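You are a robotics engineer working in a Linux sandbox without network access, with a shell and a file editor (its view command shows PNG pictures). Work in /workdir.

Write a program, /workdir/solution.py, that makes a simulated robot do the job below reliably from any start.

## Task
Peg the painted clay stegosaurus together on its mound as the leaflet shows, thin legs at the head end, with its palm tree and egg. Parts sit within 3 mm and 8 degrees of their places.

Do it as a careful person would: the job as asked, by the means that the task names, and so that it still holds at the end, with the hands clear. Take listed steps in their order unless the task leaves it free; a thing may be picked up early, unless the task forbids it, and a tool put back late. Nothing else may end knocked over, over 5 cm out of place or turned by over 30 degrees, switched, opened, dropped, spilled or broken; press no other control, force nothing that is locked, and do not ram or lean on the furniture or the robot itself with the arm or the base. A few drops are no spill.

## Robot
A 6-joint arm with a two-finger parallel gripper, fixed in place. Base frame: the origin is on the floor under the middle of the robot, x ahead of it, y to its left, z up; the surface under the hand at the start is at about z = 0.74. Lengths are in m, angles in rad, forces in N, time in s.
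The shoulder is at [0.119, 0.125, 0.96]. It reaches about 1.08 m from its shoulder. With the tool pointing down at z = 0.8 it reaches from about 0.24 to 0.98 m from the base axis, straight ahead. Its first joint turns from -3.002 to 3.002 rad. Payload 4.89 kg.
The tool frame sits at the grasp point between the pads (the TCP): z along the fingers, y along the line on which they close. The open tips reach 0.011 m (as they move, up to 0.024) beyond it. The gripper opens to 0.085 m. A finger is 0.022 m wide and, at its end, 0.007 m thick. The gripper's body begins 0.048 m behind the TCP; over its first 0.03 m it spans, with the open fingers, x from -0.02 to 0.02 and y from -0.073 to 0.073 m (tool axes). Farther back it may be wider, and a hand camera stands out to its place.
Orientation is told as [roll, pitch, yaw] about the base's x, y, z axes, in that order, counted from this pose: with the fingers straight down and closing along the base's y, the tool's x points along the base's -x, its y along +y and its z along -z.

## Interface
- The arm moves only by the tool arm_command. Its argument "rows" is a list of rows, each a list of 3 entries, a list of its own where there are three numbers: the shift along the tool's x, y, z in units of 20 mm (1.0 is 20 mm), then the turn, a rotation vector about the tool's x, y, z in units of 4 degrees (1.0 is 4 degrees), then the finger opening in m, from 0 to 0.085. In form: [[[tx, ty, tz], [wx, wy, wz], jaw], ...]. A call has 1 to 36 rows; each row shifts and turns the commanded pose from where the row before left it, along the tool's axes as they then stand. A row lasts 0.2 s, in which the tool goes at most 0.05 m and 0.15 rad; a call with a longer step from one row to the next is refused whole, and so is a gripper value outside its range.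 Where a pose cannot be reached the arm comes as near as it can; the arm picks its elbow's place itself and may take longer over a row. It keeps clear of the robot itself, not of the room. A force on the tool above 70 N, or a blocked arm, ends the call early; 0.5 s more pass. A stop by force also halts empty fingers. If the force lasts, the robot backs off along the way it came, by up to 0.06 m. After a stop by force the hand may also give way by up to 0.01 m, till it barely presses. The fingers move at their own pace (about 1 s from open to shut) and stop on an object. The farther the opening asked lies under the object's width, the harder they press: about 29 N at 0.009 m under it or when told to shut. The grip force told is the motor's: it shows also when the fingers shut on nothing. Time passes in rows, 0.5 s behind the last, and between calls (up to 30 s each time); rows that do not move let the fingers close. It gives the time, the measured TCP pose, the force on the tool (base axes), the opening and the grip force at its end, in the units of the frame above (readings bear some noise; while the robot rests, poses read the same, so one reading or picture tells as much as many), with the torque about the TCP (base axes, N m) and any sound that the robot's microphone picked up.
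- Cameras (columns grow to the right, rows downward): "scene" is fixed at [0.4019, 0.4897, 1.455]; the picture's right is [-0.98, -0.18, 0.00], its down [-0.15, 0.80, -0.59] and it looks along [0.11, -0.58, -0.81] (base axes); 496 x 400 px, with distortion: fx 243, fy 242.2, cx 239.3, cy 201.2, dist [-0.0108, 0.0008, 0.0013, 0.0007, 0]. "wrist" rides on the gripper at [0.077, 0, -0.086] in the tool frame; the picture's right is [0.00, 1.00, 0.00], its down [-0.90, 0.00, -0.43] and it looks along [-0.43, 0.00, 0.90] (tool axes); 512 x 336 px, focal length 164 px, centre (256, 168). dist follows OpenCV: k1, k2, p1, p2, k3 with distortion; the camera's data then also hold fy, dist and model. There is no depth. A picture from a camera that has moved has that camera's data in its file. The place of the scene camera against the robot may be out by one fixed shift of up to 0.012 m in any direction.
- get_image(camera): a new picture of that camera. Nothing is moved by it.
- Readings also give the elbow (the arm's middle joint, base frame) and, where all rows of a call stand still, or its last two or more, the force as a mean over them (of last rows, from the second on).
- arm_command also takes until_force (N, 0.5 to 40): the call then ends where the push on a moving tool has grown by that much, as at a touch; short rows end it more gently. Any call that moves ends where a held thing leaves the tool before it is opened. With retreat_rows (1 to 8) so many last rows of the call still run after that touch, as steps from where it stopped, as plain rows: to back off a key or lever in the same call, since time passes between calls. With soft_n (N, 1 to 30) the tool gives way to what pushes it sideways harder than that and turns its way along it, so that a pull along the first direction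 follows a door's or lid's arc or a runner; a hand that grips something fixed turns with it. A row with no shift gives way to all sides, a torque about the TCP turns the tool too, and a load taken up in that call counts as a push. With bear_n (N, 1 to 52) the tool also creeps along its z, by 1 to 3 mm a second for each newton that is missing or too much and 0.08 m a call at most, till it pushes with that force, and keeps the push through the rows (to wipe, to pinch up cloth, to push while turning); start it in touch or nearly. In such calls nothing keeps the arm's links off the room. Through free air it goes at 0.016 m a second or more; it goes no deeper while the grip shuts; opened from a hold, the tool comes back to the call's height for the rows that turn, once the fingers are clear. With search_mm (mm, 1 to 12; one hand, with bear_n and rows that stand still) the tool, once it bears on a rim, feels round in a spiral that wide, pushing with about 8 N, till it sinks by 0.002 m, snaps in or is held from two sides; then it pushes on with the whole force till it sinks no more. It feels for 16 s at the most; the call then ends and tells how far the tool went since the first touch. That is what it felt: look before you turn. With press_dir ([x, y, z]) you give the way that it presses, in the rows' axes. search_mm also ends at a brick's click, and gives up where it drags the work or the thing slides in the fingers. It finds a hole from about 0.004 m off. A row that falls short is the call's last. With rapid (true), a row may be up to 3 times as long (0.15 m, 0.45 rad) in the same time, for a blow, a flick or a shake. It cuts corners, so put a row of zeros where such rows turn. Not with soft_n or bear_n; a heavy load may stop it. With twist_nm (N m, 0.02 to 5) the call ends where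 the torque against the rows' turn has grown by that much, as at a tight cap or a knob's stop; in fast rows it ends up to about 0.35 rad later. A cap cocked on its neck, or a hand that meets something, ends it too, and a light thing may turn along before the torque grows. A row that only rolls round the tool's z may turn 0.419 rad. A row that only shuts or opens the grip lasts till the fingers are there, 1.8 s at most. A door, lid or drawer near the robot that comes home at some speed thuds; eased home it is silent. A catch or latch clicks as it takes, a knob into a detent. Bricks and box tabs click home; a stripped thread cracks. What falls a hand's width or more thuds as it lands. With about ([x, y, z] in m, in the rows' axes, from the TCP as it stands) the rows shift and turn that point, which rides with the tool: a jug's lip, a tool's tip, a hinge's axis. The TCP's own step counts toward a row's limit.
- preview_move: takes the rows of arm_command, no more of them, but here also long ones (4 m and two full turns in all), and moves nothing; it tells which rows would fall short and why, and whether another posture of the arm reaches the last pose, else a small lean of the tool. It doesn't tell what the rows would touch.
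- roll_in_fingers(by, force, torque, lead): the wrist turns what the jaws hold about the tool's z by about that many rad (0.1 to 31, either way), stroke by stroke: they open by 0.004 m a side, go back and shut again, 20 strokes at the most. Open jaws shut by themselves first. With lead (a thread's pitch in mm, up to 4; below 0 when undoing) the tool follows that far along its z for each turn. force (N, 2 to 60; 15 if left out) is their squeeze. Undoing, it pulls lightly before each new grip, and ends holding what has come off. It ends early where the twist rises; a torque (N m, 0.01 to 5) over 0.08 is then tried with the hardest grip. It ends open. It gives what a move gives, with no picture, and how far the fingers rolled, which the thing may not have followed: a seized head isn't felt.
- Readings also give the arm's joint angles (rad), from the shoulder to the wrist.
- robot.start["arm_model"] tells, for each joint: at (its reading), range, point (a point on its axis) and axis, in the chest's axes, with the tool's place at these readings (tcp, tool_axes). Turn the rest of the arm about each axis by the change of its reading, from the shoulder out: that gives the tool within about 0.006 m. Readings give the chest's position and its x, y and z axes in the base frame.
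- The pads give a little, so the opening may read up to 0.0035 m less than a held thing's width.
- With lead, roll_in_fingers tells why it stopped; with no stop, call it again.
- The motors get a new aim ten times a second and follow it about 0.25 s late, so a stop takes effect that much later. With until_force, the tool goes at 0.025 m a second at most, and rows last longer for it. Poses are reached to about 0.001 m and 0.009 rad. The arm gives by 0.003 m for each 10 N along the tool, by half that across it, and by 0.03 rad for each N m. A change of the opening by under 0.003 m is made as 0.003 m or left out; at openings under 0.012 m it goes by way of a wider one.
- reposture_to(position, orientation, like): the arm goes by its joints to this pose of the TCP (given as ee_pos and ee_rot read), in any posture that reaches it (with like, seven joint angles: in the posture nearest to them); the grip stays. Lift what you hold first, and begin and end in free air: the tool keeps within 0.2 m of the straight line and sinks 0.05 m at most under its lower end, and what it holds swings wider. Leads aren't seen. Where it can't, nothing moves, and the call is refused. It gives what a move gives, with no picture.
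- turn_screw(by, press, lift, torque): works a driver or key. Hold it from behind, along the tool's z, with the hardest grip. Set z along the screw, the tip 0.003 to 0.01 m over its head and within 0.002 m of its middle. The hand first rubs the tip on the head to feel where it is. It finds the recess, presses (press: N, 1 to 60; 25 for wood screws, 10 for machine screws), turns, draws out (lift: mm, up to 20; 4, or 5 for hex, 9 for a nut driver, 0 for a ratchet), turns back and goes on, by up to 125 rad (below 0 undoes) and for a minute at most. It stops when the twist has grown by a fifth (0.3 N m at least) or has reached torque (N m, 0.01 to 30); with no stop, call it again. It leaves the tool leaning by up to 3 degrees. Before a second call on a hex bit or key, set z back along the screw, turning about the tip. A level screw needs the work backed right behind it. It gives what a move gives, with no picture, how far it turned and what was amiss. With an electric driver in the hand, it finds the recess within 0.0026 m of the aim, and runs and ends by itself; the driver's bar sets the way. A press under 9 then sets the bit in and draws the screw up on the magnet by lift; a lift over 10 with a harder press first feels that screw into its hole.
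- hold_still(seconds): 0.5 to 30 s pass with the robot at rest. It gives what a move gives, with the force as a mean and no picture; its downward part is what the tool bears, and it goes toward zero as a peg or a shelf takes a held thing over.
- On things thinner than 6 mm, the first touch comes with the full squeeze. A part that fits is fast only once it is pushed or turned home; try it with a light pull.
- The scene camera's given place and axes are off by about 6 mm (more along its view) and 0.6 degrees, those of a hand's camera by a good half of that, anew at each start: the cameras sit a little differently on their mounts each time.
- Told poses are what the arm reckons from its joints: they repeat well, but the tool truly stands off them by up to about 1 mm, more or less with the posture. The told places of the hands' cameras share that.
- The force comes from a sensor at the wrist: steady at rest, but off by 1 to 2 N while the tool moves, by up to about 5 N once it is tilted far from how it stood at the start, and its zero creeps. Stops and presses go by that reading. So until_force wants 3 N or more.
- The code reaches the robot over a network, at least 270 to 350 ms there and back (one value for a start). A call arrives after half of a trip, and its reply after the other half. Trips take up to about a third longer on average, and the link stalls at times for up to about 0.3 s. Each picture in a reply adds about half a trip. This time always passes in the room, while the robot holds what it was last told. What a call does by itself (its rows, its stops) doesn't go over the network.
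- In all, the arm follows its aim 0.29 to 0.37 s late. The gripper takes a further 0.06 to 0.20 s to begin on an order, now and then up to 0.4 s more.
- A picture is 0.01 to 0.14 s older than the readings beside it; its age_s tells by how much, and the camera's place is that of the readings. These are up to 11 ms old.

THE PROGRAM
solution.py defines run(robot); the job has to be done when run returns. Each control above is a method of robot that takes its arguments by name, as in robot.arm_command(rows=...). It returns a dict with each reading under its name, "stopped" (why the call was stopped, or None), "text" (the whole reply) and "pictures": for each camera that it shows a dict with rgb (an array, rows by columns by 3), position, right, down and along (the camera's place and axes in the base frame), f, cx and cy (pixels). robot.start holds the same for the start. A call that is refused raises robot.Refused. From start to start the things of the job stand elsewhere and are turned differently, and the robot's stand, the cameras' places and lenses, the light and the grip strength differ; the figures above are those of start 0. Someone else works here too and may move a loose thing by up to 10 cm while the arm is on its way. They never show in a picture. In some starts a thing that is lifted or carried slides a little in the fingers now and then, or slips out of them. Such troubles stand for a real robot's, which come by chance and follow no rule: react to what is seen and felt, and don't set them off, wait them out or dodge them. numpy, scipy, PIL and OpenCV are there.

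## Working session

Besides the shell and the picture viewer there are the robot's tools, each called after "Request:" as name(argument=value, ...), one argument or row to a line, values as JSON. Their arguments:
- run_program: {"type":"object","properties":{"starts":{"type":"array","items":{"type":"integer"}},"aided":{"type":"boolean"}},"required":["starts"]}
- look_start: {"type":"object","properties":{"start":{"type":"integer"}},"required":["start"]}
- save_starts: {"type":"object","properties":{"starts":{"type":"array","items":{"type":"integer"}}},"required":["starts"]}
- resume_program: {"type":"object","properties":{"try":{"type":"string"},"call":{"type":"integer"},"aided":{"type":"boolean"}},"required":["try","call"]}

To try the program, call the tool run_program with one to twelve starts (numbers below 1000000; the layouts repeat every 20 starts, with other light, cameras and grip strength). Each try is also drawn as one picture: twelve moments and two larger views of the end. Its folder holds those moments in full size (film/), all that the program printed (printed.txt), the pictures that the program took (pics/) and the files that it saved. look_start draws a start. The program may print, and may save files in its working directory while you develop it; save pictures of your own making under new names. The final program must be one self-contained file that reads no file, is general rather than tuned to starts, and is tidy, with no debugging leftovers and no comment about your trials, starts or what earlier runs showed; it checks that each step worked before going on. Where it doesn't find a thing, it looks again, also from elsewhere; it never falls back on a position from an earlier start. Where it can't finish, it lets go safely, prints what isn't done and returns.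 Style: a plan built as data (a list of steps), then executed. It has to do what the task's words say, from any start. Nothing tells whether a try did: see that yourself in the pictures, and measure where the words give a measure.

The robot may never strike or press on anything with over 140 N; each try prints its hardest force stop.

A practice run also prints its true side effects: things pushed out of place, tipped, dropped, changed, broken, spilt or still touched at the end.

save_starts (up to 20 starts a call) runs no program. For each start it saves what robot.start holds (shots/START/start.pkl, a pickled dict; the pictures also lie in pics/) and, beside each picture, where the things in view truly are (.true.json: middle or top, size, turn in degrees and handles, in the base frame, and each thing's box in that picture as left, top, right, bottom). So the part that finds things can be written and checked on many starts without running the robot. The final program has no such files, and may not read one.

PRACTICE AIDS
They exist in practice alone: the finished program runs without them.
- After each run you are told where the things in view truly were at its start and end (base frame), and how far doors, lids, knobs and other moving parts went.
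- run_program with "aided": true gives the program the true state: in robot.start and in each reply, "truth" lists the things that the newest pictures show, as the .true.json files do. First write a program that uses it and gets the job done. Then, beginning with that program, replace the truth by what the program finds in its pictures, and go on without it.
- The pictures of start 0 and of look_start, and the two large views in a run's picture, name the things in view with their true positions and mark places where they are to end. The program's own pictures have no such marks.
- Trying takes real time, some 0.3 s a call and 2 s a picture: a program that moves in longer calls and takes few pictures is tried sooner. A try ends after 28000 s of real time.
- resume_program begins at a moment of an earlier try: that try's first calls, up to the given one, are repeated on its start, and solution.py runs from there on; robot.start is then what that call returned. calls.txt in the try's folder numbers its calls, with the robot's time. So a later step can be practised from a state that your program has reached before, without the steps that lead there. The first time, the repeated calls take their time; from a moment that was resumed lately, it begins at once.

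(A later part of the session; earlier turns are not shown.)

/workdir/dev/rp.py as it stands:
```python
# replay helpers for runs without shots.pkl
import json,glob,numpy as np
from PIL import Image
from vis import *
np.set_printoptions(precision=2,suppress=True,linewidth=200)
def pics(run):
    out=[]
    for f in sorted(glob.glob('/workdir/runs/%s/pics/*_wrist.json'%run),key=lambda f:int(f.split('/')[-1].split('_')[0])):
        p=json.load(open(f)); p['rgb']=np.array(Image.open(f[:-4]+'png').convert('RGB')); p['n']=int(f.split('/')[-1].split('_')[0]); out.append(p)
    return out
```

Request:
run_program(
  starts=[435,47,440,441,442,443,444,445,446,447,448,449],
)

```text
start 435: the program ran to its end; ended at 1011 s after 433 calls; force stops 0; side effects: none; picture: runs/041_start435/film.png
truly, at the start (base frame, m): thin green leg middle [0.578, 0.225, 0.782], turned -90.0 degrees; thin green leg middle [0.578, 0.125, 0.782], turned -90.0 degrees; thick green leg middle [0.578, 0.075, 0.782], turned -90.0 degrees; thick green leg middle [0.578, 0.175, 0.782], turned -90.0 degrees; green dinosaur body middle [0.773, 0.365, 0.78], turned -90.0 degrees; green dinosaur head middle [0.588, 0.378, 0.765], turned -90.0 degrees; green dinosaur tail middle [0.678, 0.363, 0.764], turned -90.0 degrees; yellow back plate middle [0.583, -0.065, 0.771], turned -90.0 degrees; orange back plate middle [0.583, -0.185, 0.774], turned -90.0 degrees; red back plate middle [0.643, -0.065, 0.778], turned -90.0 degrees; orange back plate middle [0.583, -0.125, 0.774], turned -90.0 degrees; yellow back plate middle [0.643, -0.125, 0.771], turned -90.0 degrees; cream tail spike middle [0.643, -0.185, 0.774], turned -90.0 degrees; cream tail spike middle [0.578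, -0.005, 0.774], turned -90.0 degrees; brown palm trunk middle [0.728, -0.065, 0.814], turned -90.0 degrees; green palm crown middle [0.793, -0.13, 0.765], turned -90.0 degrees
truly, at the end (base frame, m): thin green leg middle [0.723, 0.15, 0.788], turned -91.0 degrees; thick green leg middle [0.723, 0.09, 0.788], turned -90.0 degrees; green dinosaur body middle [0.739, 0.121, 0.834], turned 90.0 degrees; green dinosaur head middle [0.739, 0.217, 0.821], turned -90.0 degrees; green dinosaur tail middle [0.739, 0.011, 0.82], turned -90.0 degrees; yellow back plate middle [0.739, 0.173, 0.86], turned -89.0 degrees; orange back plate middle [0.739, 0.094, 0.869], turned -92.0 degrees; red back plate middle [0.739, 0.121, 0.875], turned -90.0 degrees; orange back plate middle [0.739, 0.148, 0.869], turned -89.0 degrees; yellow back plate middle [0.739, 0.069, 0.86], turned -90.0 degrees; cream tail spike middle [0.738, -0.029, 0.831], turned -91.0 degrees; cream tail spike middle [0.739, 0.0, 0.832], turned -90.0 degrees; brown palm trunk middle [0.781, 0.038, 0.82], turned -90.0 degrees; green palm crown middle [0.781, 0.038, 0.885], turned -90.0 degrees; blue clay egg middle [0.702, 0.195, 0.778], turned -89.0 degrees; brown clay mound middle [0.738, 0.12, 0.762], turned -90.0 degrees
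body: the body slipped out
tail: the tail was not where it had been seen
tail: the tail slipped out
The stegosaurus is complete.

start 47: the program ran to its end; ended at 658 s after 316 calls; force stops 0; side effects: none; picture: runs/041_start47/film.png
truly, at the start (base frame, m): thin green leg middle [0.578, 0.225, 0.782], turned -90.0 degrees; thin green leg middle [0.578, 0.125, 0.782], turned -90.0 degrees; thick green leg middle [0.578, 0.075, 0.782], turned -90.0 degrees; thick green leg middle [0.578, 0.175, 0.782], turned -90.0 degrees; green dinosaur body middle [0.773, 0.365, 0.78], turned -90.0 degrees; green dinosaur head middle [0.588, 0.378, 0.765], turned -90.0 degrees; green dinosaur tail middle [0.678, 0.363, 0.764], turned -90.0 degrees; yellow back plate middle [0.583, -0.065, 0.771], turned -90.0 degrees; orange back plate middle [0.583, -0.185, 0.774], turned -90.0 degrees; red back plate middle [0.643, -0.065, 0.778], turned -90.0 degrees; orange back plate middle [0.583, -0.125, 0.774], turned -90.0 degrees; yellow back plate middle [0.643, -0.125, 0.771], turned -90.0 degrees; cream tail spike middle [0.643, -0.185, 0.774], turned -90.0 degrees; cream tail spike middle [0.578, -0.005, 0.774], turned -90.0 degrees; brown palm trunk middle [0.728, -0.065, 0.814], turned -90.0 degrees; green palm crown middle [0.793, -0.13, 0.765], turned -90.0 degrees
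truly, at the end (base frame, m): thin green leg middle [0.722, 0.151, 0.788], turned -88.0 degrees; thick green leg middle [0.722, 0.091, 0.788], turned -89.0 degrees; green dinosaur body middle [0.737, 0.121, 0.834], turned -90.0 degrees; green dinosaur head middle [0.737, 0.217, 0.821], turned -90.0 degrees; green dinosaur tail middle [0.737, 0.011, 0.82], turned -90.0 degrees; yellow back plate middle [0.737, 0.174, 0.86], turned -91.0 degrees; orange back plate middle [0.737, 0.095, 0.869], turned -90.0 degrees; red back plate middle [0.737, 0.122, 0.875], turned -90.0 degrees; orange back plate middle [0.737, 0.148, 0.869], turned -90.0 degrees; yellow back plate middle [0.737, 0.069, 0.86], turned -90.0 degrees; cream tail spike middle [0.738, -0.028, 0.831], turned -90.0 degrees; cream tail spike middle [0.738, 0.0, 0.832], turned -90.0 degrees; brown palm trunk middle [0.781, 0.038, 0.82], turned -90.0 degrees; green palm crown middle [0.78, 0.038, 0.885], turned -90.0 degrees; blue clay egg middle [0.702, 0.195, 0.778], turned -90.0 degrees; brown clay mound middle [0.738, 0.12, 0.762], turned -90.0 degrees
The stegosaurus is complete.

start 440: the program ran to its end; ended at 697 s after 333 calls; force stops 0; side effects: none; picture: runs/041_start440/film.png
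truly, at the start (base frame, m): thin green leg middle [0.578, 0.225, 0.782], turned -90.0 degrees; thin green leg middle [0.578, 0.125, 0.782], turned -90.0 degrees; thick green leg middle [0.578, 0.075, 0.782], turned -90.0 degrees; thick green leg middle [0.578, 0.175, 0.782], turned -90.0 degrees; green dinosaur body middle [0.773, 0.365, 0.78], turned -90.0 degrees; green dinosaur head middle [0.588, 0.378, 0.765], turned -90.0 degrees; green dinosaur tail middle [0.678, 0.363, 0.764], turned -90.0 degrees; yellow back plate middle [0.583, -0.065, 0.771], turned -90.0 degrees; orange back plate middle [0.583, -0.185, 0.774], turned -90.0 degrees; red back plate middle [0.643, -0.065, 0.778], turned -90.0 degrees; orange back plate middle [0.583, -0.125, 0.774], turned -90.0 degrees; yellow back plate middle [0.643, -0.125, 0.771], turned -90.0 degrees; cream tail spike middle [0.578, -0.005, 0.774], turned -90.0 degrees; brown palm trunk middle [0.728, -0.065, 0.814], turned -90.0 degrees; green palm crown middle [0.793, -0.13, 0.765], turned -90.0 degrees; blue clay egg middle [0.728, -0.185, 0.772], turned -90.0 degrees
truly, at the end (base frame, m): thin green leg middle [0.723, 0.151, 0.788], turned -90.0 degrees; thick green leg middle [0.723, 0.091, 0.788], turned -90.0 degrees; green dinosaur body middle [0.739, 0.121, 0.834], turned -90.0 degrees; green dinosaur head middle [0.739, 0.217, 0.821], turned -90.0 degrees; green dinosaur tail middle [0.738, 0.011, 0.82], turned -90.0 degrees; yellow back plate middle [0.739, 0.174, 0.86], turned -89.0 degrees; orange back plate middle [0.739, 0.095, 0.869], turned -90.0 degrees; red back plate middle [0.739, 0.122, 0.875], turned -90.0 degrees; orange back plate middle [0.739, 0.149, 0.869], turned -90.0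 degrees; yellow back plate middle [0.739, 0.069, 0.86], turned -90.0 degrees; cream tail spike middle [0.738, -0.028, 0.831], turned -90.0 degrees; cream tail spike middle [0.739, 0.0, 0.832], turned -90.0 degrees; brown palm trunk middle [0.781, 0.038, 0.82], turned -90.0 degrees; green palm crown middle [0.781, 0.038, 0.885], turned -90.0 degrees; blue clay egg middle [0.702, 0.195, 0.778], turned -90.0 degrees; brown clay mound middle [0.738, 0.12, 0.762], turned -90.0 degrees
head: the head was not where it had been seen
The stegosaurus is complete.

start 441: the program ran to its end; ended at 634 s after 302 calls; force stops 0; side effects: none; picture: runs/041_start441/film.png
truly, at the start (base frame, m): thin green leg middle [0.578, 0.225, 0.782], turned -90.0 degrees; thin green leg middle [0.578, 0.125, 0.782], turned -90.0 degrees; thick green leg middle [0.578, 0.075, 0.782], turned -90.0 degrees; thick green leg middle [0.578, 0.175, 0.782], turned -90.0 degrees; green dinosaur body middle [0.773, 0.365, 0.78], turned -90.0 degrees; green dinosaur head middle [0.588, 0.378, 0.765], turned -90.0 degrees; green dinosaur tail middle [0.678, 0.363, 0.764], turned -90.0 degrees; yellow back plate middle [0.583, -0.065, 0.771], turned -90.0 degrees; orange back plate middle [0.583, -0.185, 0.774], turned -90.0 degrees; red back plate middle [0.643, -0.065, 0.778], turned -90.0 degrees; orange back plate middle [0.583, -0.125, 0.774], turned -90.0 degrees; yellow back plate middle [0.643, -0.125, 0.771], turned -90.0 degrees; cream tail spike middle [0.643, -0.185, 0.774], turned -90.0 degrees; cream tail spike middle [0.578, -0.005, 0.774], turned -90.0 degrees; brown palm trunk middle [0.728, -0.065, 0.814], turned -90.0 degrees; green palm crown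 middle [0.793, -0.13, 0.765], turned -90.0 degrees
truly, at the end (base frame, m): thin green leg middle [0.722, 0.15, 0.788], turned -90.0 degrees; thick green leg middle [0.722, 0.09, 0.788], turned -91.0 degrees; green dinosaur body middle [0.738, 0.121, 0.834], turned -90.0 degrees; green dinosaur head middle [0.738, 0.217, 0.821], turned -90.0 degrees; green dinosaur tail middle [0.737, 0.011, 0.82], turned -90.0 degrees; yellow back plate middle [0.738, 0.173, 0.86], turned -90.0 degrees; orange back plate middle [0.738, 0.094, 0.869], turned -90.0 degrees; red back plate middle [0.738, 0.121, 0.875], turned -89.0 degrees; orange back plate middle [0.738, 0.148, 0.869], turned -88.0 degrees; yellow back plate middle [0.738, 0.069, 0.86], turned -90.0 degrees; cream tail spike middle [0.736, -0.029, 0.831], turned -89.0 degrees; cream tail spike middle [0.738, 0.0, 0.832], turned -92.0 degrees; brown palm trunk middle [0.781, 0.038, 0.82], turned -90.0 degrees; green palm crown middle [0.78, 0.037, 0.885], turned -91.0 degrees; blue clay egg middle [0.702, 0.195, 0.778], turned -90.0 degrees; brown clay mound middle [0.738, 0.12, 0.762], turned -90.0 degrees
The stegosaurus is complete.

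start 442: the program ran to its end; ended at 671 s after 324 calls; force stops 0; side effects: none; picture: runs/041_start442/film.png
truly, at the start (base frame, m): thin green leg middle [0.578, 0.225, 0.782], turned -90.0 degrees; thin green leg middle [0.578, 0.125, 0.782], turned -90.0 degrees; thick green leg middle [0.578, 0.075, 0.782], turned -90.0 degrees; thick green leg middle [0.578, 0.175, 0.782], turned -90.0 degrees; green dinosaur body middle [0.773, 0.365, 0.78], turned -90.0 degrees; green dinosaur head middle [0.588, 0.378, 0.765], turned -90.0 degrees; green dinosaur tail middle [0.678, 0.363, 0.764], turned -90.0 degrees; yellow back plate middle [0.583, -0.065, 0.771], turned -90.0 degrees; orange back plate middle [0.583, -0.185, 0.774], turned -90.0 degrees; red back plate middle [0.643, -0.065, 0.778], turned -90.0 degrees; orange back plate middle [0.583, -0.125, 0.774], turned -90.0 degrees; yellow back plate middle [0.643, -0.125, 0.771], turned -90.0 degrees; cream tail spike middle [0.643, -0.185, 0.774], turned -90.0 degrees; cream tail spike middle [0.578, -0.005, 0.774], turned -90.0 degrees; brown palm trunk middle [0.728, -0.065, 0.814], turned -90.0 degrees; green palm crown middle [0.793, -0.13, 0.765], turned -90.0 degrees
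truly, at the end (base frame, m): thin green leg middle [0.722, 0.151, 0.788], turned -89.0 degrees; thick green leg middle [0.722, 0.091, 0.788], turned -90.0 degrees; green dinosaur body middle [0.737, 0.121, 0.834], turned -90.0 degrees; green dinosaur head middle [0.737, 0.217, 0.821], turned -90.0 degrees; green dinosaur tail middle [0.737, 0.011, 0.82], turned -90.0 degrees; yellow back plate middle [0.737, 0.173, 0.86], turned -90.0 degrees; orange back plate middle [0.737, 0.094, 0.869], turned -88.0 degrees; red back plate middle [0.737, 0.121, 0.875], turned -89.0 degrees; orange back plate middle [0.737, 0.148, 0.869], turned -89.0 degrees; yellow back plate middle [0.737, 0.069, 0.86], turned -90.0 degrees; cream tail spike middle [0.738, -0.029, 0.831], turned -91.0 degrees; cream tail spike middle [0.737, -0.001, 0.832], turned -90.0 degrees; brown palm trunk middle [0.781, 0.038, 0.82], turned -90.0 degrees; green palm crown middle [0.781, 0.039, 0.885], turned -90.0 degrees; blue clay egg middle [0.702, 0.195, 0.778], turned -90.0 degrees; brown clay mound middle [0.738, 0.12, 0.762], turned -90.0 degrees
The stegosaurus is complete.

start 443: the program ran to its end; ended at 662 s after 325 calls; force stops 0; side effects: none; picture: runs/041_start443/film.png
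truly, at the start (base frame, m): thin green leg middle [0.578, 0.225, 0.782], turned -90.0 degrees; thin green leg middle [0.578, 0.125, 0.782], turned -90.0 degrees; thick green leg middle [0.578, 0.075, 0.782], turned -90.0 degrees; thick green leg middle [0.578, 0.175, 0.782], turned -90.0 degrees; green dinosaur body middle [0.773, 0.365, 0.78], turned -90.0 degrees; green dinosaur head middle [0.588, 0.378, 0.765], turned -90.0 degrees; green dinosaur tail middle [0.678, 0.363, 0.764], turned -90.0 degrees; yellow back plate middle [0.583, -0.065, 0.771], turned -90.0 degrees; orange back plate middle [0.583, -0.185, 0.774], turned -90.0 degrees; red back plate middle [0.643, -0.065, 0.778], turned -90.0 degrees; orange back plate middle [0.583, -0.125, 0.774], turned -90.0 degrees; yellow back plate middle [0.643, -0.125, 0.771], turned -90.0 degrees; cream tail spike middle [0.643, -0.185, 0.774], turned -90.0 degrees; cream tail spike middle [0.578, -0.005, 0.774], turned -90.0 degrees; brown palm trunk middle [0.728, -0.065, 0.814], turned -90.0 degrees; green palm crown middle [0.793, -0.13, 0.765], turned -90.0 degrees
truly, at the end (base frame, m): thin green leg middle [0.723, 0.151, 0.788], turned -90.0 degrees; thick green leg middle [0.723, 0.091, 0.788], turned -90.0 degrees; green dinosaur body middle [0.738, 0.121, 0.834], turned -90.0 degrees; green dinosaur head middle [0.739, 0.217, 0.821], turned -90.0 degrees; green dinosaur tail middle [0.738, 0.011, 0.82], turned -90.0 degrees; yellow back plate middle [0.738, 0.174, 0.86], turned -90.0 degrees; orange back plate middle [0.739, 0.094, 0.869], turned -90.0 degrees; red back plate middle [0.739, 0.122, 0.875], turned -88.0 degrees; orange back plate middle [0.739, 0.148, 0.869], turned -90.0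 degrees; yellow back plate middle [0.739, 0.069, 0.86], turned -91.0 degrees; cream tail spike middle [0.737, -0.027, 0.831], turned -90.0 degrees; cream tail spike middle [0.739, 0.0, 0.832], turned -90.0 degrees; brown palm trunk middle [0.781, 0.039, 0.82], turned -90.0 degrees; green palm crown middle [0.781, 0.039, 0.885], turned -90.0 degrees; blue clay egg middle [0.702, 0.195, 0.778], turned -90.0 degrees; brown clay mound middle [0.738, 0.12, 0.762], turned -90.0 degrees
The stegosaurus is complete.

start 444: the program ran to its end; ended at 626 s after 306 calls; force stops 0; side effects: none; picture: runs/041_start444/film.png
truly, at the start (base frame, m): thin green leg middle [0.578, 0.225, 0.782], turned -90.0 degrees; thin green leg middle [0.578, 0.125, 0.782], turned -90.0 degrees; thick green leg middle [0.578, 0.075, 0.782], turned -90.0 degrees; thick green leg middle [0.578, 0.175, 0.782], turned -90.0 degrees; green dinosaur body middle [0.773, 0.365, 0.78], turned -90.0 degrees; green dinosaur head middle [0.588, 0.378, 0.765], turned -90.0 degrees; green dinosaur tail middle [0.678, 0.363, 0.764], turned -90.0 degrees; yellow back plate middle [0.583, -0.065, 0.771], turned -90.0 degrees; orange back plate middle [0.583, -0.185, 0.774], turned -90.0 degrees; red back plate middle [0.643, -0.065, 0.778], turned -90.0 degrees; orange back plate middle [0.583, -0.125, 0.774], turned -90.0 degrees; yellow back plate middle [0.643, -0.125, 0.771], turned -90.0 degrees; cream tail spike middle [0.643, -0.185, 0.774], turned -90.0 degrees; cream tail spike middle [0.578, -0.005, 0.774], turned -90.0 degrees; brown palm trunk middle [0.728, -0.065, 0.814], turned -90.0 degrees; green palm crown middle [0.793, -0.13, 0.765], turned -90.0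 degrees
truly, at the end (base frame, m): thin green leg middle [0.723, 0.15, 0.788], turned -90.0 degrees; thick green leg middle [0.723, 0.09, 0.788], turned -90.0 degrees; green dinosaur body middle [0.738, 0.121, 0.834], turned -90.0 degrees; green dinosaur head middle [0.739, 0.217, 0.821], turned -90.0 degrees; green dinosaur tail middle [0.738, 0.011, 0.82], turned -90.0 degrees; yellow back plate middle [0.738, 0.173, 0.86], turned -90.0 degrees; orange back plate middle [0.739, 0.094, 0.869], turned -90.0 degrees; red back plate middle [0.739, 0.121, 0.875], turned -91.0 degrees; orange back plate middle [0.738, 0.148, 0.869], turned -91.0 degrees; yellow back plate middle [0.738, 0.069, 0.86], turned -92.0 degrees; cream tail spike middle [0.737, -0.028, 0.831], turned -90.0 degrees; cream tail spike middle [0.738, 0.0, 0.832], turned -90.0 degrees; brown palm trunk middle [0.781, 0.038, 0.82], turned -90.0 degrees; green palm crown middle [0.781, 0.038, 0.885], turned -90.0 degrees; blue clay egg middle [0.702, 0.195, 0.778], turned -90.0 degrees; brown clay mound middle [0.738, 0.12, 0.762], turned -90.0 degrees
The stegosaurus is complete.

start 445: the program ran to its end; ended at 740 s after 342 calls; force stops 0; side effects: none; picture: runs/041_start445/film.png
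truly, at the start (base frame, m): thin green leg middle [0.578, 0.225, 0.782], turned -90.0 degrees; thin green leg middle [0.578, 0.125, 0.782], turned -90.0 degrees; thick green leg middle [0.578, 0.075, 0.782], turned -90.0 degrees; thick green leg middle [0.578, 0.175, 0.782], turned -90.0 degrees; green dinosaur body middle [0.773, 0.365, 0.78], turned -90.0 degrees; green dinosaur head middle [0.588, 0.378, 0.765], turned -90.0 degrees; green dinosaur tail middle [0.678, 0.363, 0.764], turned -90.0 degrees; yellow back plate middle [0.583, -0.065, 0.771], turned -90.0 degrees; orange back plate middle [0.583, -0.185, 0.774], turned -90.0 degrees; red back plate middle [0.643, -0.065, 0.778], turned -90.0 degrees; orange back plate middle [0.583, -0.125, 0.774], turned -90.0 degrees; yellow back plate middle [0.643, -0.125, 0.771], turned -90.0 degrees; cream tail spike middle [0.643, -0.185, 0.774], turned -90.0 degrees; cream tail spike middle [0.578, -0.005, 0.774], turned -90.0 degrees; brown palm trunk middle [0.728, -0.065, 0.814], turned -90.0 degrees; green palm crown middle [0.793, -0.13, 0.765], turned -90.0 degrees
truly, at the end (base frame, m): thin green leg middle [0.722, 0.151, 0.788], turned -90.0 degrees; thick green leg middle [0.722, 0.091, 0.788], turned -90.0 degrees; green dinosaur body middle [0.737, 0.121, 0.834], turned -90.0 degrees; green dinosaur head middle [0.737, 0.217, 0.821], turned -90.0 degrees; green dinosaur tail middle [0.737, 0.011, 0.82], turned -90.0 degrees; yellow back plate middle [0.737, 0.174, 0.86], turned -90.0 degrees; orange back plate middle [0.737, 0.094, 0.869], turned -90.0 degrees; red back plate middle [0.737, 0.121, 0.875], turned -87.0 degrees; orange back plate middle [0.737, 0.148, 0.869], turned -90.0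 degrees; yellow back plate middle [0.737, 0.069, 0.86], turned -90.0 degrees; cream tail spike middle [0.737, -0.028, 0.831], turned -92.0 degrees; cream tail spike middle [0.737, 0.0, 0.832], turned -90.0 degrees; brown palm trunk middle [0.781, 0.039, 0.82], turned -90.0 degrees; green palm crown middle [0.781, 0.039, 0.885], turned -90.0 degrees; blue clay egg middle [0.702, 0.195, 0.778], turned -91.0 degrees; brown clay mound middle [0.738, 0.12, 0.762], turned -90.0 degrees
head: the head was not where it had been seen
The stegosaurus is complete.

start 446: the program ran to its end; ended at 655 s after 319 calls; force stops 0; side effects: none; picture: runs/041_start446/film.png
truly, at the start (base frame, m): thin green leg middle [0.578, 0.225, 0.782], turned -90.0 degrees; thin green leg middle [0.578, 0.125, 0.782], turned -90.0 degrees; thick green leg middle [0.578, 0.075, 0.782], turned -90.0 degrees; thick green leg middle [0.578, 0.175, 0.782], turned -90.0 degrees; green dinosaur body middle [0.773, 0.365, 0.78], turned -90.0 degrees; green dinosaur head middle [0.588, 0.378, 0.765], turned -90.0 degrees; green dinosaur tail middle [0.678, 0.363, 0.764], turned -90.0 degrees; yellow back plate middle [0.583, -0.065, 0.771], turned -90.0 degrees; orange back plate middle [0.583, -0.185, 0.774], turned -90.0 degrees; red back plate middle [0.643, -0.065, 0.778], turned -90.0 degrees; orange back plate middle [0.583, -0.125, 0.774], turned -90.0 degrees; yellow back plate middle [0.643, -0.125, 0.771], turned -90.0 degrees; cream tail spike middle [0.643, -0.185, 0.774], turned -90.0 degrees; brown palm trunk middle [0.728, -0.065, 0.814], turned -90.0 degrees; green palm crown middle [0.793, -0.13, 0.765], turned -90.0 degrees; blue clay egg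 middle [0.728, -0.185, 0.772], turned -90.0 degrees
truly, at the end (base frame, m): thin green leg middle [0.723, 0.15, 0.788], turned -90.0 degrees; thick green leg middle [0.723, 0.09, 0.788], turned -90.0 degrees; green dinosaur body middle [0.738, 0.121, 0.834], turned -90.0 degrees; green dinosaur head middle [0.738, 0.217, 0.821], turned -90.0 degrees; green dinosaur tail middle [0.738, 0.011, 0.82], turned -90.0 degrees; yellow back plate middle [0.739, 0.173, 0.86], turned -88.0 degrees; orange back plate middle [0.738, 0.094, 0.869], turned -89.0 degrees; red back plate middle [0.738, 0.121, 0.875], turned -87.0 degrees; orange back plate middle [0.739, 0.148, 0.869], turned -88.0 degrees; yellow back plate middle [0.739, 0.069, 0.86], turned -90.0 degrees; cream tail spike middle [0.739, -0.028, 0.831], turned -97.0 degrees; cream tail spike middle [0.739, -0.001, 0.832], turned -98.0 degrees; brown palm trunk middle [0.781, 0.038, 0.82], turned -90.0 degrees; green palm crown middle [0.781, 0.039, 0.885], turned -90.0 degrees; blue clay egg middle [0.702, 0.195, 0.778], turned -92.0 degrees; brown clay mound middle [0.738, 0.12, 0.762], turned -90.0 degrees
The stegosaurus is complete.

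start 447: the program ran to its end; ended at 648 s after 311 calls; force stops 0; side effects: none; picture: runs/041_start447/film.png
truly, at the start (base frame, m): thin green leg middle [0.578, 0.225, 0.782], turned -90.0 degrees; thin green leg middle [0.578, 0.125, 0.782], turned -90.0 degrees; thick green leg middle [0.578, 0.075, 0.782], turned -90.0 degrees; thick green leg middle [0.578, 0.175, 0.782], turned -90.0 degrees; green dinosaur body middle [0.773, 0.365, 0.78], turned -90.0 degrees; green dinosaur head middle [0.588, 0.378, 0.765], turned -90.0 degrees; green dinosaur tail middle [0.678, 0.363, 0.764], turned -90.0 degrees; yellow back plate middle [0.583, -0.065, 0.771], turned -90.0 degrees; orange back plate middle [0.583, -0.185, 0.774], turned -90.0 degrees; red back plate middle [0.643, -0.065, 0.778], turned -90.0 degrees; orange back plate middle [0.583, -0.125, 0.774], turned -90.0 degrees; yellow back plate middle [0.643, -0.125, 0.771], turned -90.0 degrees; cream tail spike middle [0.643, -0.185, 0.774], turned -90.0 degrees; brown palm trunk middle [0.728, -0.065, 0.814], turned -90.0 degrees; green palm crown middle [0.793, -0.13, 0.765], turned -90.0 degrees; blue clay egg middle [0.728, -0.185, 0.772], turned -90.0 degrees
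truly, at the end (base frame, m): thin green leg middle [0.723, 0.15, 0.788], turned -90.0 degrees; thick green leg middle [0.722, 0.09, 0.788], turned -90.0 degrees; green dinosaur body middle [0.738, 0.121, 0.834], turned -90.0 degrees; green dinosaur head middle [0.738, 0.217, 0.821], turned -90.0 degrees; green dinosaur tail middle [0.739, 0.011, 0.82], turned -90.0 degrees; yellow back plate middle [0.738, 0.173, 0.86], turned -90.0 degrees; orange back plate middle [0.739, 0.095, 0.869], turned -90.0 degrees; red back plate middle [0.739, 0.121, 0.875], turned -90.0 degrees; orange back plate middle [0.739, 0.149, 0.869], turned -90.0 degrees; yellow back plate middle [0.739, 0.069, 0.86], turned -91.0 degrees; cream tail spike middle [0.739, -0.029, 0.831], turned -91.0 degrees; cream tail spike middle [0.738, -0.001, 0.832], turned -91.0 degrees; brown palm trunk middle [0.781, 0.038, 0.82], turned -90.0 degrees; green palm crown middle [0.781, 0.038, 0.885], turned -90.0 degrees; blue clay egg middle [0.702, 0.195, 0.778], turned -90.0 degrees; brown clay mound middle [0.738, 0.12, 0.762], turned -90.0 degrees
The stegosaurus is complete.

start 448: the program ran to its end; ended at 678 s after 317 calls; force stops 0; side effects: none; picture: runs/041_start448/film.png
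truly, at the start (base frame, m): thin green leg middle [0.578, 0.225, 0.782], turned -90.0 degrees; thin green leg middle [0.578, 0.125, 0.782], turned -90.0 degrees; thick green leg middle [0.578, 0.075, 0.782], turned -90.0 degrees; thick green leg middle [0.578, 0.175, 0.782], turned -90.0 degrees; green dinosaur body middle [0.773, 0.365, 0.78], turned -90.0 degrees; green dinosaur head middle [0.588, 0.378, 0.765], turned -90.0 degrees; green dinosaur tail middle [0.678, 0.363, 0.764], turned -90.0 degrees; yellow back plate middle [0.583, -0.065, 0.771], turned -90.0 degrees; orange back plate middle [0.583, -0.185, 0.774], turned -90.0 degrees; red back plate middle [0.643, -0.065, 0.778], turned -90.0 degrees; orange back plate middle [0.583, -0.125, 0.774], turned -90.0 degrees; yellow back plate middle [0.643, -0.125, 0.771], turned -90.0 degrees; cream tail spike middle [0.643, -0.185, 0.774], turned -90.0 degrees; cream tail spike middle [0.578, -0.005, 0.774], turned -90.0 degrees; brown palm trunk middle [0.728, -0.065, 0.814], turned -90.0 degrees; green palm crown middle [0.793, -0.13, 0.765], turned -90.0 degrees
truly, at the end (base frame, m): thin green leg middle [0.722, 0.151, 0.788], turned -90.0 degrees; thick green leg middle [0.722, 0.091, 0.788], turned -90.0 degrees; green dinosaur body middle [0.738, 0.121, 0.834], turned -90.0 degrees; green dinosaur head middle [0.738, 0.217, 0.821], turned -90.0 degrees; green dinosaur tail middle [0.738, 0.011, 0.82], turned -90.0 degrees; yellow back plate middle [0.738, 0.174, 0.86], turned -90.0 degrees; orange back plate middle [0.738, 0.095, 0.869], turned -90.0 degrees; red back plate middle [0.738, 0.122, 0.875], turned -90.0 degrees; orange back plate middle [0.738, 0.149, 0.869], turned -90.0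 degrees; yellow back plate middle [0.738, 0.07, 0.86], turned -91.0 degrees; cream tail spike middle [0.737, -0.028, 0.831], turned -90.0 degrees; cream tail spike middle [0.738, 0.0, 0.832], turned -89.0 degrees; brown palm trunk middle [0.781, 0.038, 0.82], turned -90.0 degrees; green palm crown middle [0.781, 0.038, 0.885], turned -91.0 degrees; blue clay egg middle [0.702, 0.195, 0.778], turned -90.0 degrees; brown clay mound middle [0.738, 0.12, 0.762], turned -90.0 degrees
The stegosaurus is complete.

start 449: the program ran to its end; ended at 656 s after 307 calls; force stops 0; side effects: none; picture: runs/041_start449/film.png
truly, at the start (base frame, m): thin green leg middle [0.578, 0.225, 0.782], turned -90.0 degrees; thin green leg middle [0.578, 0.125, 0.782], turned -90.0 degrees; thick green leg middle [0.578, 0.075, 0.782], turned -90.0 degrees; thick green leg middle [0.578, 0.175, 0.782], turned -90.0 degrees; green dinosaur body middle [0.773, 0.365, 0.78], turned -90.0 degrees; green dinosaur head middle [0.588, 0.378, 0.765], turned -90.0 degrees; green dinosaur tail middle [0.678, 0.363, 0.764], turned -90.0 degrees; yellow back plate middle [0.583, -0.065, 0.771], turned -90.0 degrees; orange back plate middle [0.583, -0.185, 0.774], turned -90.0 degrees; red back plate middle [0.643, -0.065, 0.778], turned -90.0 degrees; orange back plate middle [0.583, -0.125, 0.774], turned -90.0 degrees; yellow back plate middle [0.643, -0.125, 0.771], turned -90.0 degrees; cream tail spike middle [0.578, -0.005, 0.774], turned -90.0 degrees; brown palm trunk middle [0.728, -0.065, 0.814], turned -90.0 degrees; green palm crown middle [0.793, -0.13, 0.765], turned -90.0 degrees; blue clay egg middle [0.728, -0.185, 0.772], turned -90.0 degrees
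truly, at the end (base frame, m): thin green leg middle [0.723, 0.151, 0.788], turned -90.0 degrees; thick green leg middle [0.723, 0.091, 0.788], turned -90.0 degrees; green dinosaur body middle [0.739, 0.121, 0.834], turned -90.0 degrees; green dinosaur head middle [0.739, 0.217, 0.821], turned -90.0 degrees; green dinosaur tail middle [0.739, 0.011, 0.82], turned -90.0 degrees; yellow back plate middle [0.739, 0.173, 0.86], turned -87.0 degrees; orange back plate middle [0.739, 0.094, 0.869], turned -88.0 degrees; red back plate middle [0.739, 0.121, 0.875], turned -89.0 degrees; orange back plate middle [0.739, 0.148, 0.869], turned -88.0 degrees; yellow back plate middle [0.739, 0.069, 0.86], turned -90.0 degrees; cream tail spike middle [0.74, -0.028, 0.831], turned -92.0 degrees; cream tail spike middle [0.738, 0.0, 0.832], turned -86.0 degrees; brown palm trunk middle [0.781, 0.038, 0.82], turned -90.0 degrees; green palm crown middle [0.781, 0.037, 0.885], turned -90.0 degrees; blue clay egg middle [0.702, 0.195, 0.778], turned -90.0 degrees; brown clay mound middle [0.738, 0.12, 0.762], turned -90.0 degrees
The stegosaurus is complete.
```

```bash
cd /workdir && cmp solution.py dev/final_041.py && echo same && wc -l solution.py && ls && ls runs 2>/dev/null | tail -5; ls -d */ | head -50
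```

```text
same
2100 solution.py
__pycache__
dev
pics
runs
shots
solution.py
src
start0
v
041_start446
041_start447
041_start448
041_start449
041_start47
__pycache__/
dev/
pics/
runs/
shots/
src/
start0/
v/
```

```bash
cd /workdir && ls runs | grep ^041; ls runs/041_start435 runs/041_start435/film; cat runs/041_start435/printed.txt | tail -30; cat dev/t42.py | head -60
```

```text
041_start435
041_start440
041_start441
041_start442
041_start443
041_start444
041_start445
041_start446
041_start447
041_start448
041_start449
041_start47
runs/041_start435:
calls.txt
film
film.png
pics
printed.txt
solution.py

runs/041_start435/film:
00_0s.png
01_49s.png
02_84s.png
03_127s.png
04_163s.png
05_231s.png
06_299s.png
07_419s.png
08_530s.png
09_740s.png
10_873s.png
11_1011s.png
body: the body slipped out
tail: the tail was not where it had been seen
tail: the tail slipped out
The stegosaurus is complete.
# tilts of the finished model, from the pictures of unaided runs
import sys,glob
from rp import *
for run in sorted(sum([[d.split('/')[-1] for d in glob.glob('/workdir/runs/%s*'%a)] for a in sys.argv[1:]],[])):
    P=pics(run)
    P=P[1:] if P[0]['n']==0 else P
    # the overview is taken with the tool at a known pose
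    told=told_camera_pose(P[0]); 
    mount=inverse(tool_pose((0,0,0)))@pose((0,0,0),told[:3,:3]); mount[:3,3]=(.077,0,-.086)
    cam=Camera(mount)
    v=View(P[0],cam,WIDE_OPEN); cam.tint=hand_tint(v); b=find_board(v); cam.tint=wood_tint(v,b)
    V=[View(p,cam,WIDE_OPEN) for p in P[1:12]]
    T,e=calibrate(cam,V,flat_pose(.738,.12,.772,np.pi/2))
    fixed={'mound':Thing(MOUND,T)}
    for s in PLAN: fixed[s.name]=Thing(s.kind,fixed[s.host].home@s.seat@s.sag)
    # the three inspection views: the last ones that look from the side without a yaw of 35 degrees
    E=[View(p,cam,WIDE_OPEN) for p in P[-7:]]
    E=[w for w in E if abs(np.linalg.norm(yaw_and_lean(w.tool)[1])/DEG-35)<2][-3:]
    o='%s cal %.2f v%d'%(run[-3:],e,len(E)); worst=0; ax={}
    for s in PLAN[4:]:
        p=fixed[s.name]; others=[q for q in fixed.values() if q is not p and q.kind is not MOUND]
        spike=s.kind is SPIKE
        T0=pose(p.pose[:3,3]+Z*(-1.5*MM if spike else 0)) if spike else p.pose
        sp=(1.5,1.5,2,8,8,.01) if spike else (1.5,1.5,1.5,4,4,3 if s.kind.symmetry else .01)
        r=fit(s.kind,T0,E,sp,frame=T0@pose(Z*8*MM) if spike else None,others=others); p.pose=r.pose
        t=angle_between(r.pose[:3,2],Z)/DEG
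        if spike: o+=' | %s %.1f (to tail %.1f)'%(s.name[:5],t,angle_between(r.pose[:3,2],fixed['tail'].pose[:3,2])/DEG)
        elif 'plate' in s.name: worst=max(worst,t)
        else: o+=' %s %.1f'%(s.name.split()[-1],t)
    print(o,'| plates<=%.1f'%worst)
```

```bash
cd /workdir/dev && timeout 560 python t42.py 041
```

```text
435 cal 0.07 v3 body 0.0 head 6.3 tail 5.4 | inner 3.0 (to tail 5.8) | outer 4.1 (to tail 6.0) egg 5.8 trunk 0.8 crown 1.2 | plates<=5.8
440 cal 0.08 v3 body 0.7 head 6.5 tail 3.8 | inner 2.3 (to tail 2.8) | outer 4.8 (to tail 4.1) egg 4.7 trunk 0.9 crown 1.1 | plates<=2.1
441 cal 0.08 v3 body 0.5 head 5.8 tail 6.4 | inner 2.5 (to tail 6.1) | outer 7.2 (to tail 4.4) egg 1.3 trunk 0.7 crown 1.1 | plates<=2.6
442 cal 0.06 v3 body 0.3 head 5.0 tail 2.6 | inner 3.5 (to tail 1.5) | outer 3.3 (to tail 1.6) egg 3.1 trunk 1.5 crown 1.1 | plates<=4.0
443 cal 0.07 v3 body 0.3 head 6.3 tail 6.6 | inner 6.6 (to tail 10.4) | outer 2.6 (to tail 4.3) egg 6.1 trunk 0.8 crown 0.3 | plates<=5.1
444 cal 0.05 v3 body 0.7 head 5.6 tail 7.6 | inner 3.4 (to tail 7.7) | outer 3.7 (to tail 5.0) egg 2.6 trunk 1.0 crown 0.5 | plates<=11.8
445 cal 0.07 v3 body 0.4 head 5.6 tail 5.8 | inner 1.9 (to tail 5.4) | outer 6.4 (to tail 8.0) egg 5.6 trunk 0.5 crown 0.5 | plates<=2.3
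446 cal 0.07 v3 body 0.5 head 5.7 tail 4.2 | inner 6.1 (to tail 6.5) | outer 4.0 (to tail 5.5) egg 1.4 trunk 0.8 crown 0.7 | plates<=1.4
447 cal 0.07 v3 body 0.4 head 4.9 tail 4.9 | inner 5.4 (to tail 2.9) | outer 4.9 (to tail 5.6) egg 4.5 trunk 1.7 crown 0.7 | plates<=7.9
448 cal 0.06 v3 body 1.0 head 5.6 tail 4.5 | inner 5.7 (to tail 7.0) | outer 4.0 (to tail 3.9) egg 4.0 trunk 0.9 crown 0.8 | plates<=4.2
449 cal 0.07 v3 body 0.2 head 6.4 tail 5.9 | inner 4.9 (to tail 5.3) | outer 6.1 (to tail 9.9) egg 4.8 trunk 1.4 crown 0.9 | plates<=9.9
t47 cal 0.12 v3 body 0.5 head 5.7 tail 1.9 | inner 2.8 (to tail 1.1) | outer 5.1 (to tail 4.6) egg 3.0 trunk 0.7 crown 1.8 | plates<=3.0
```

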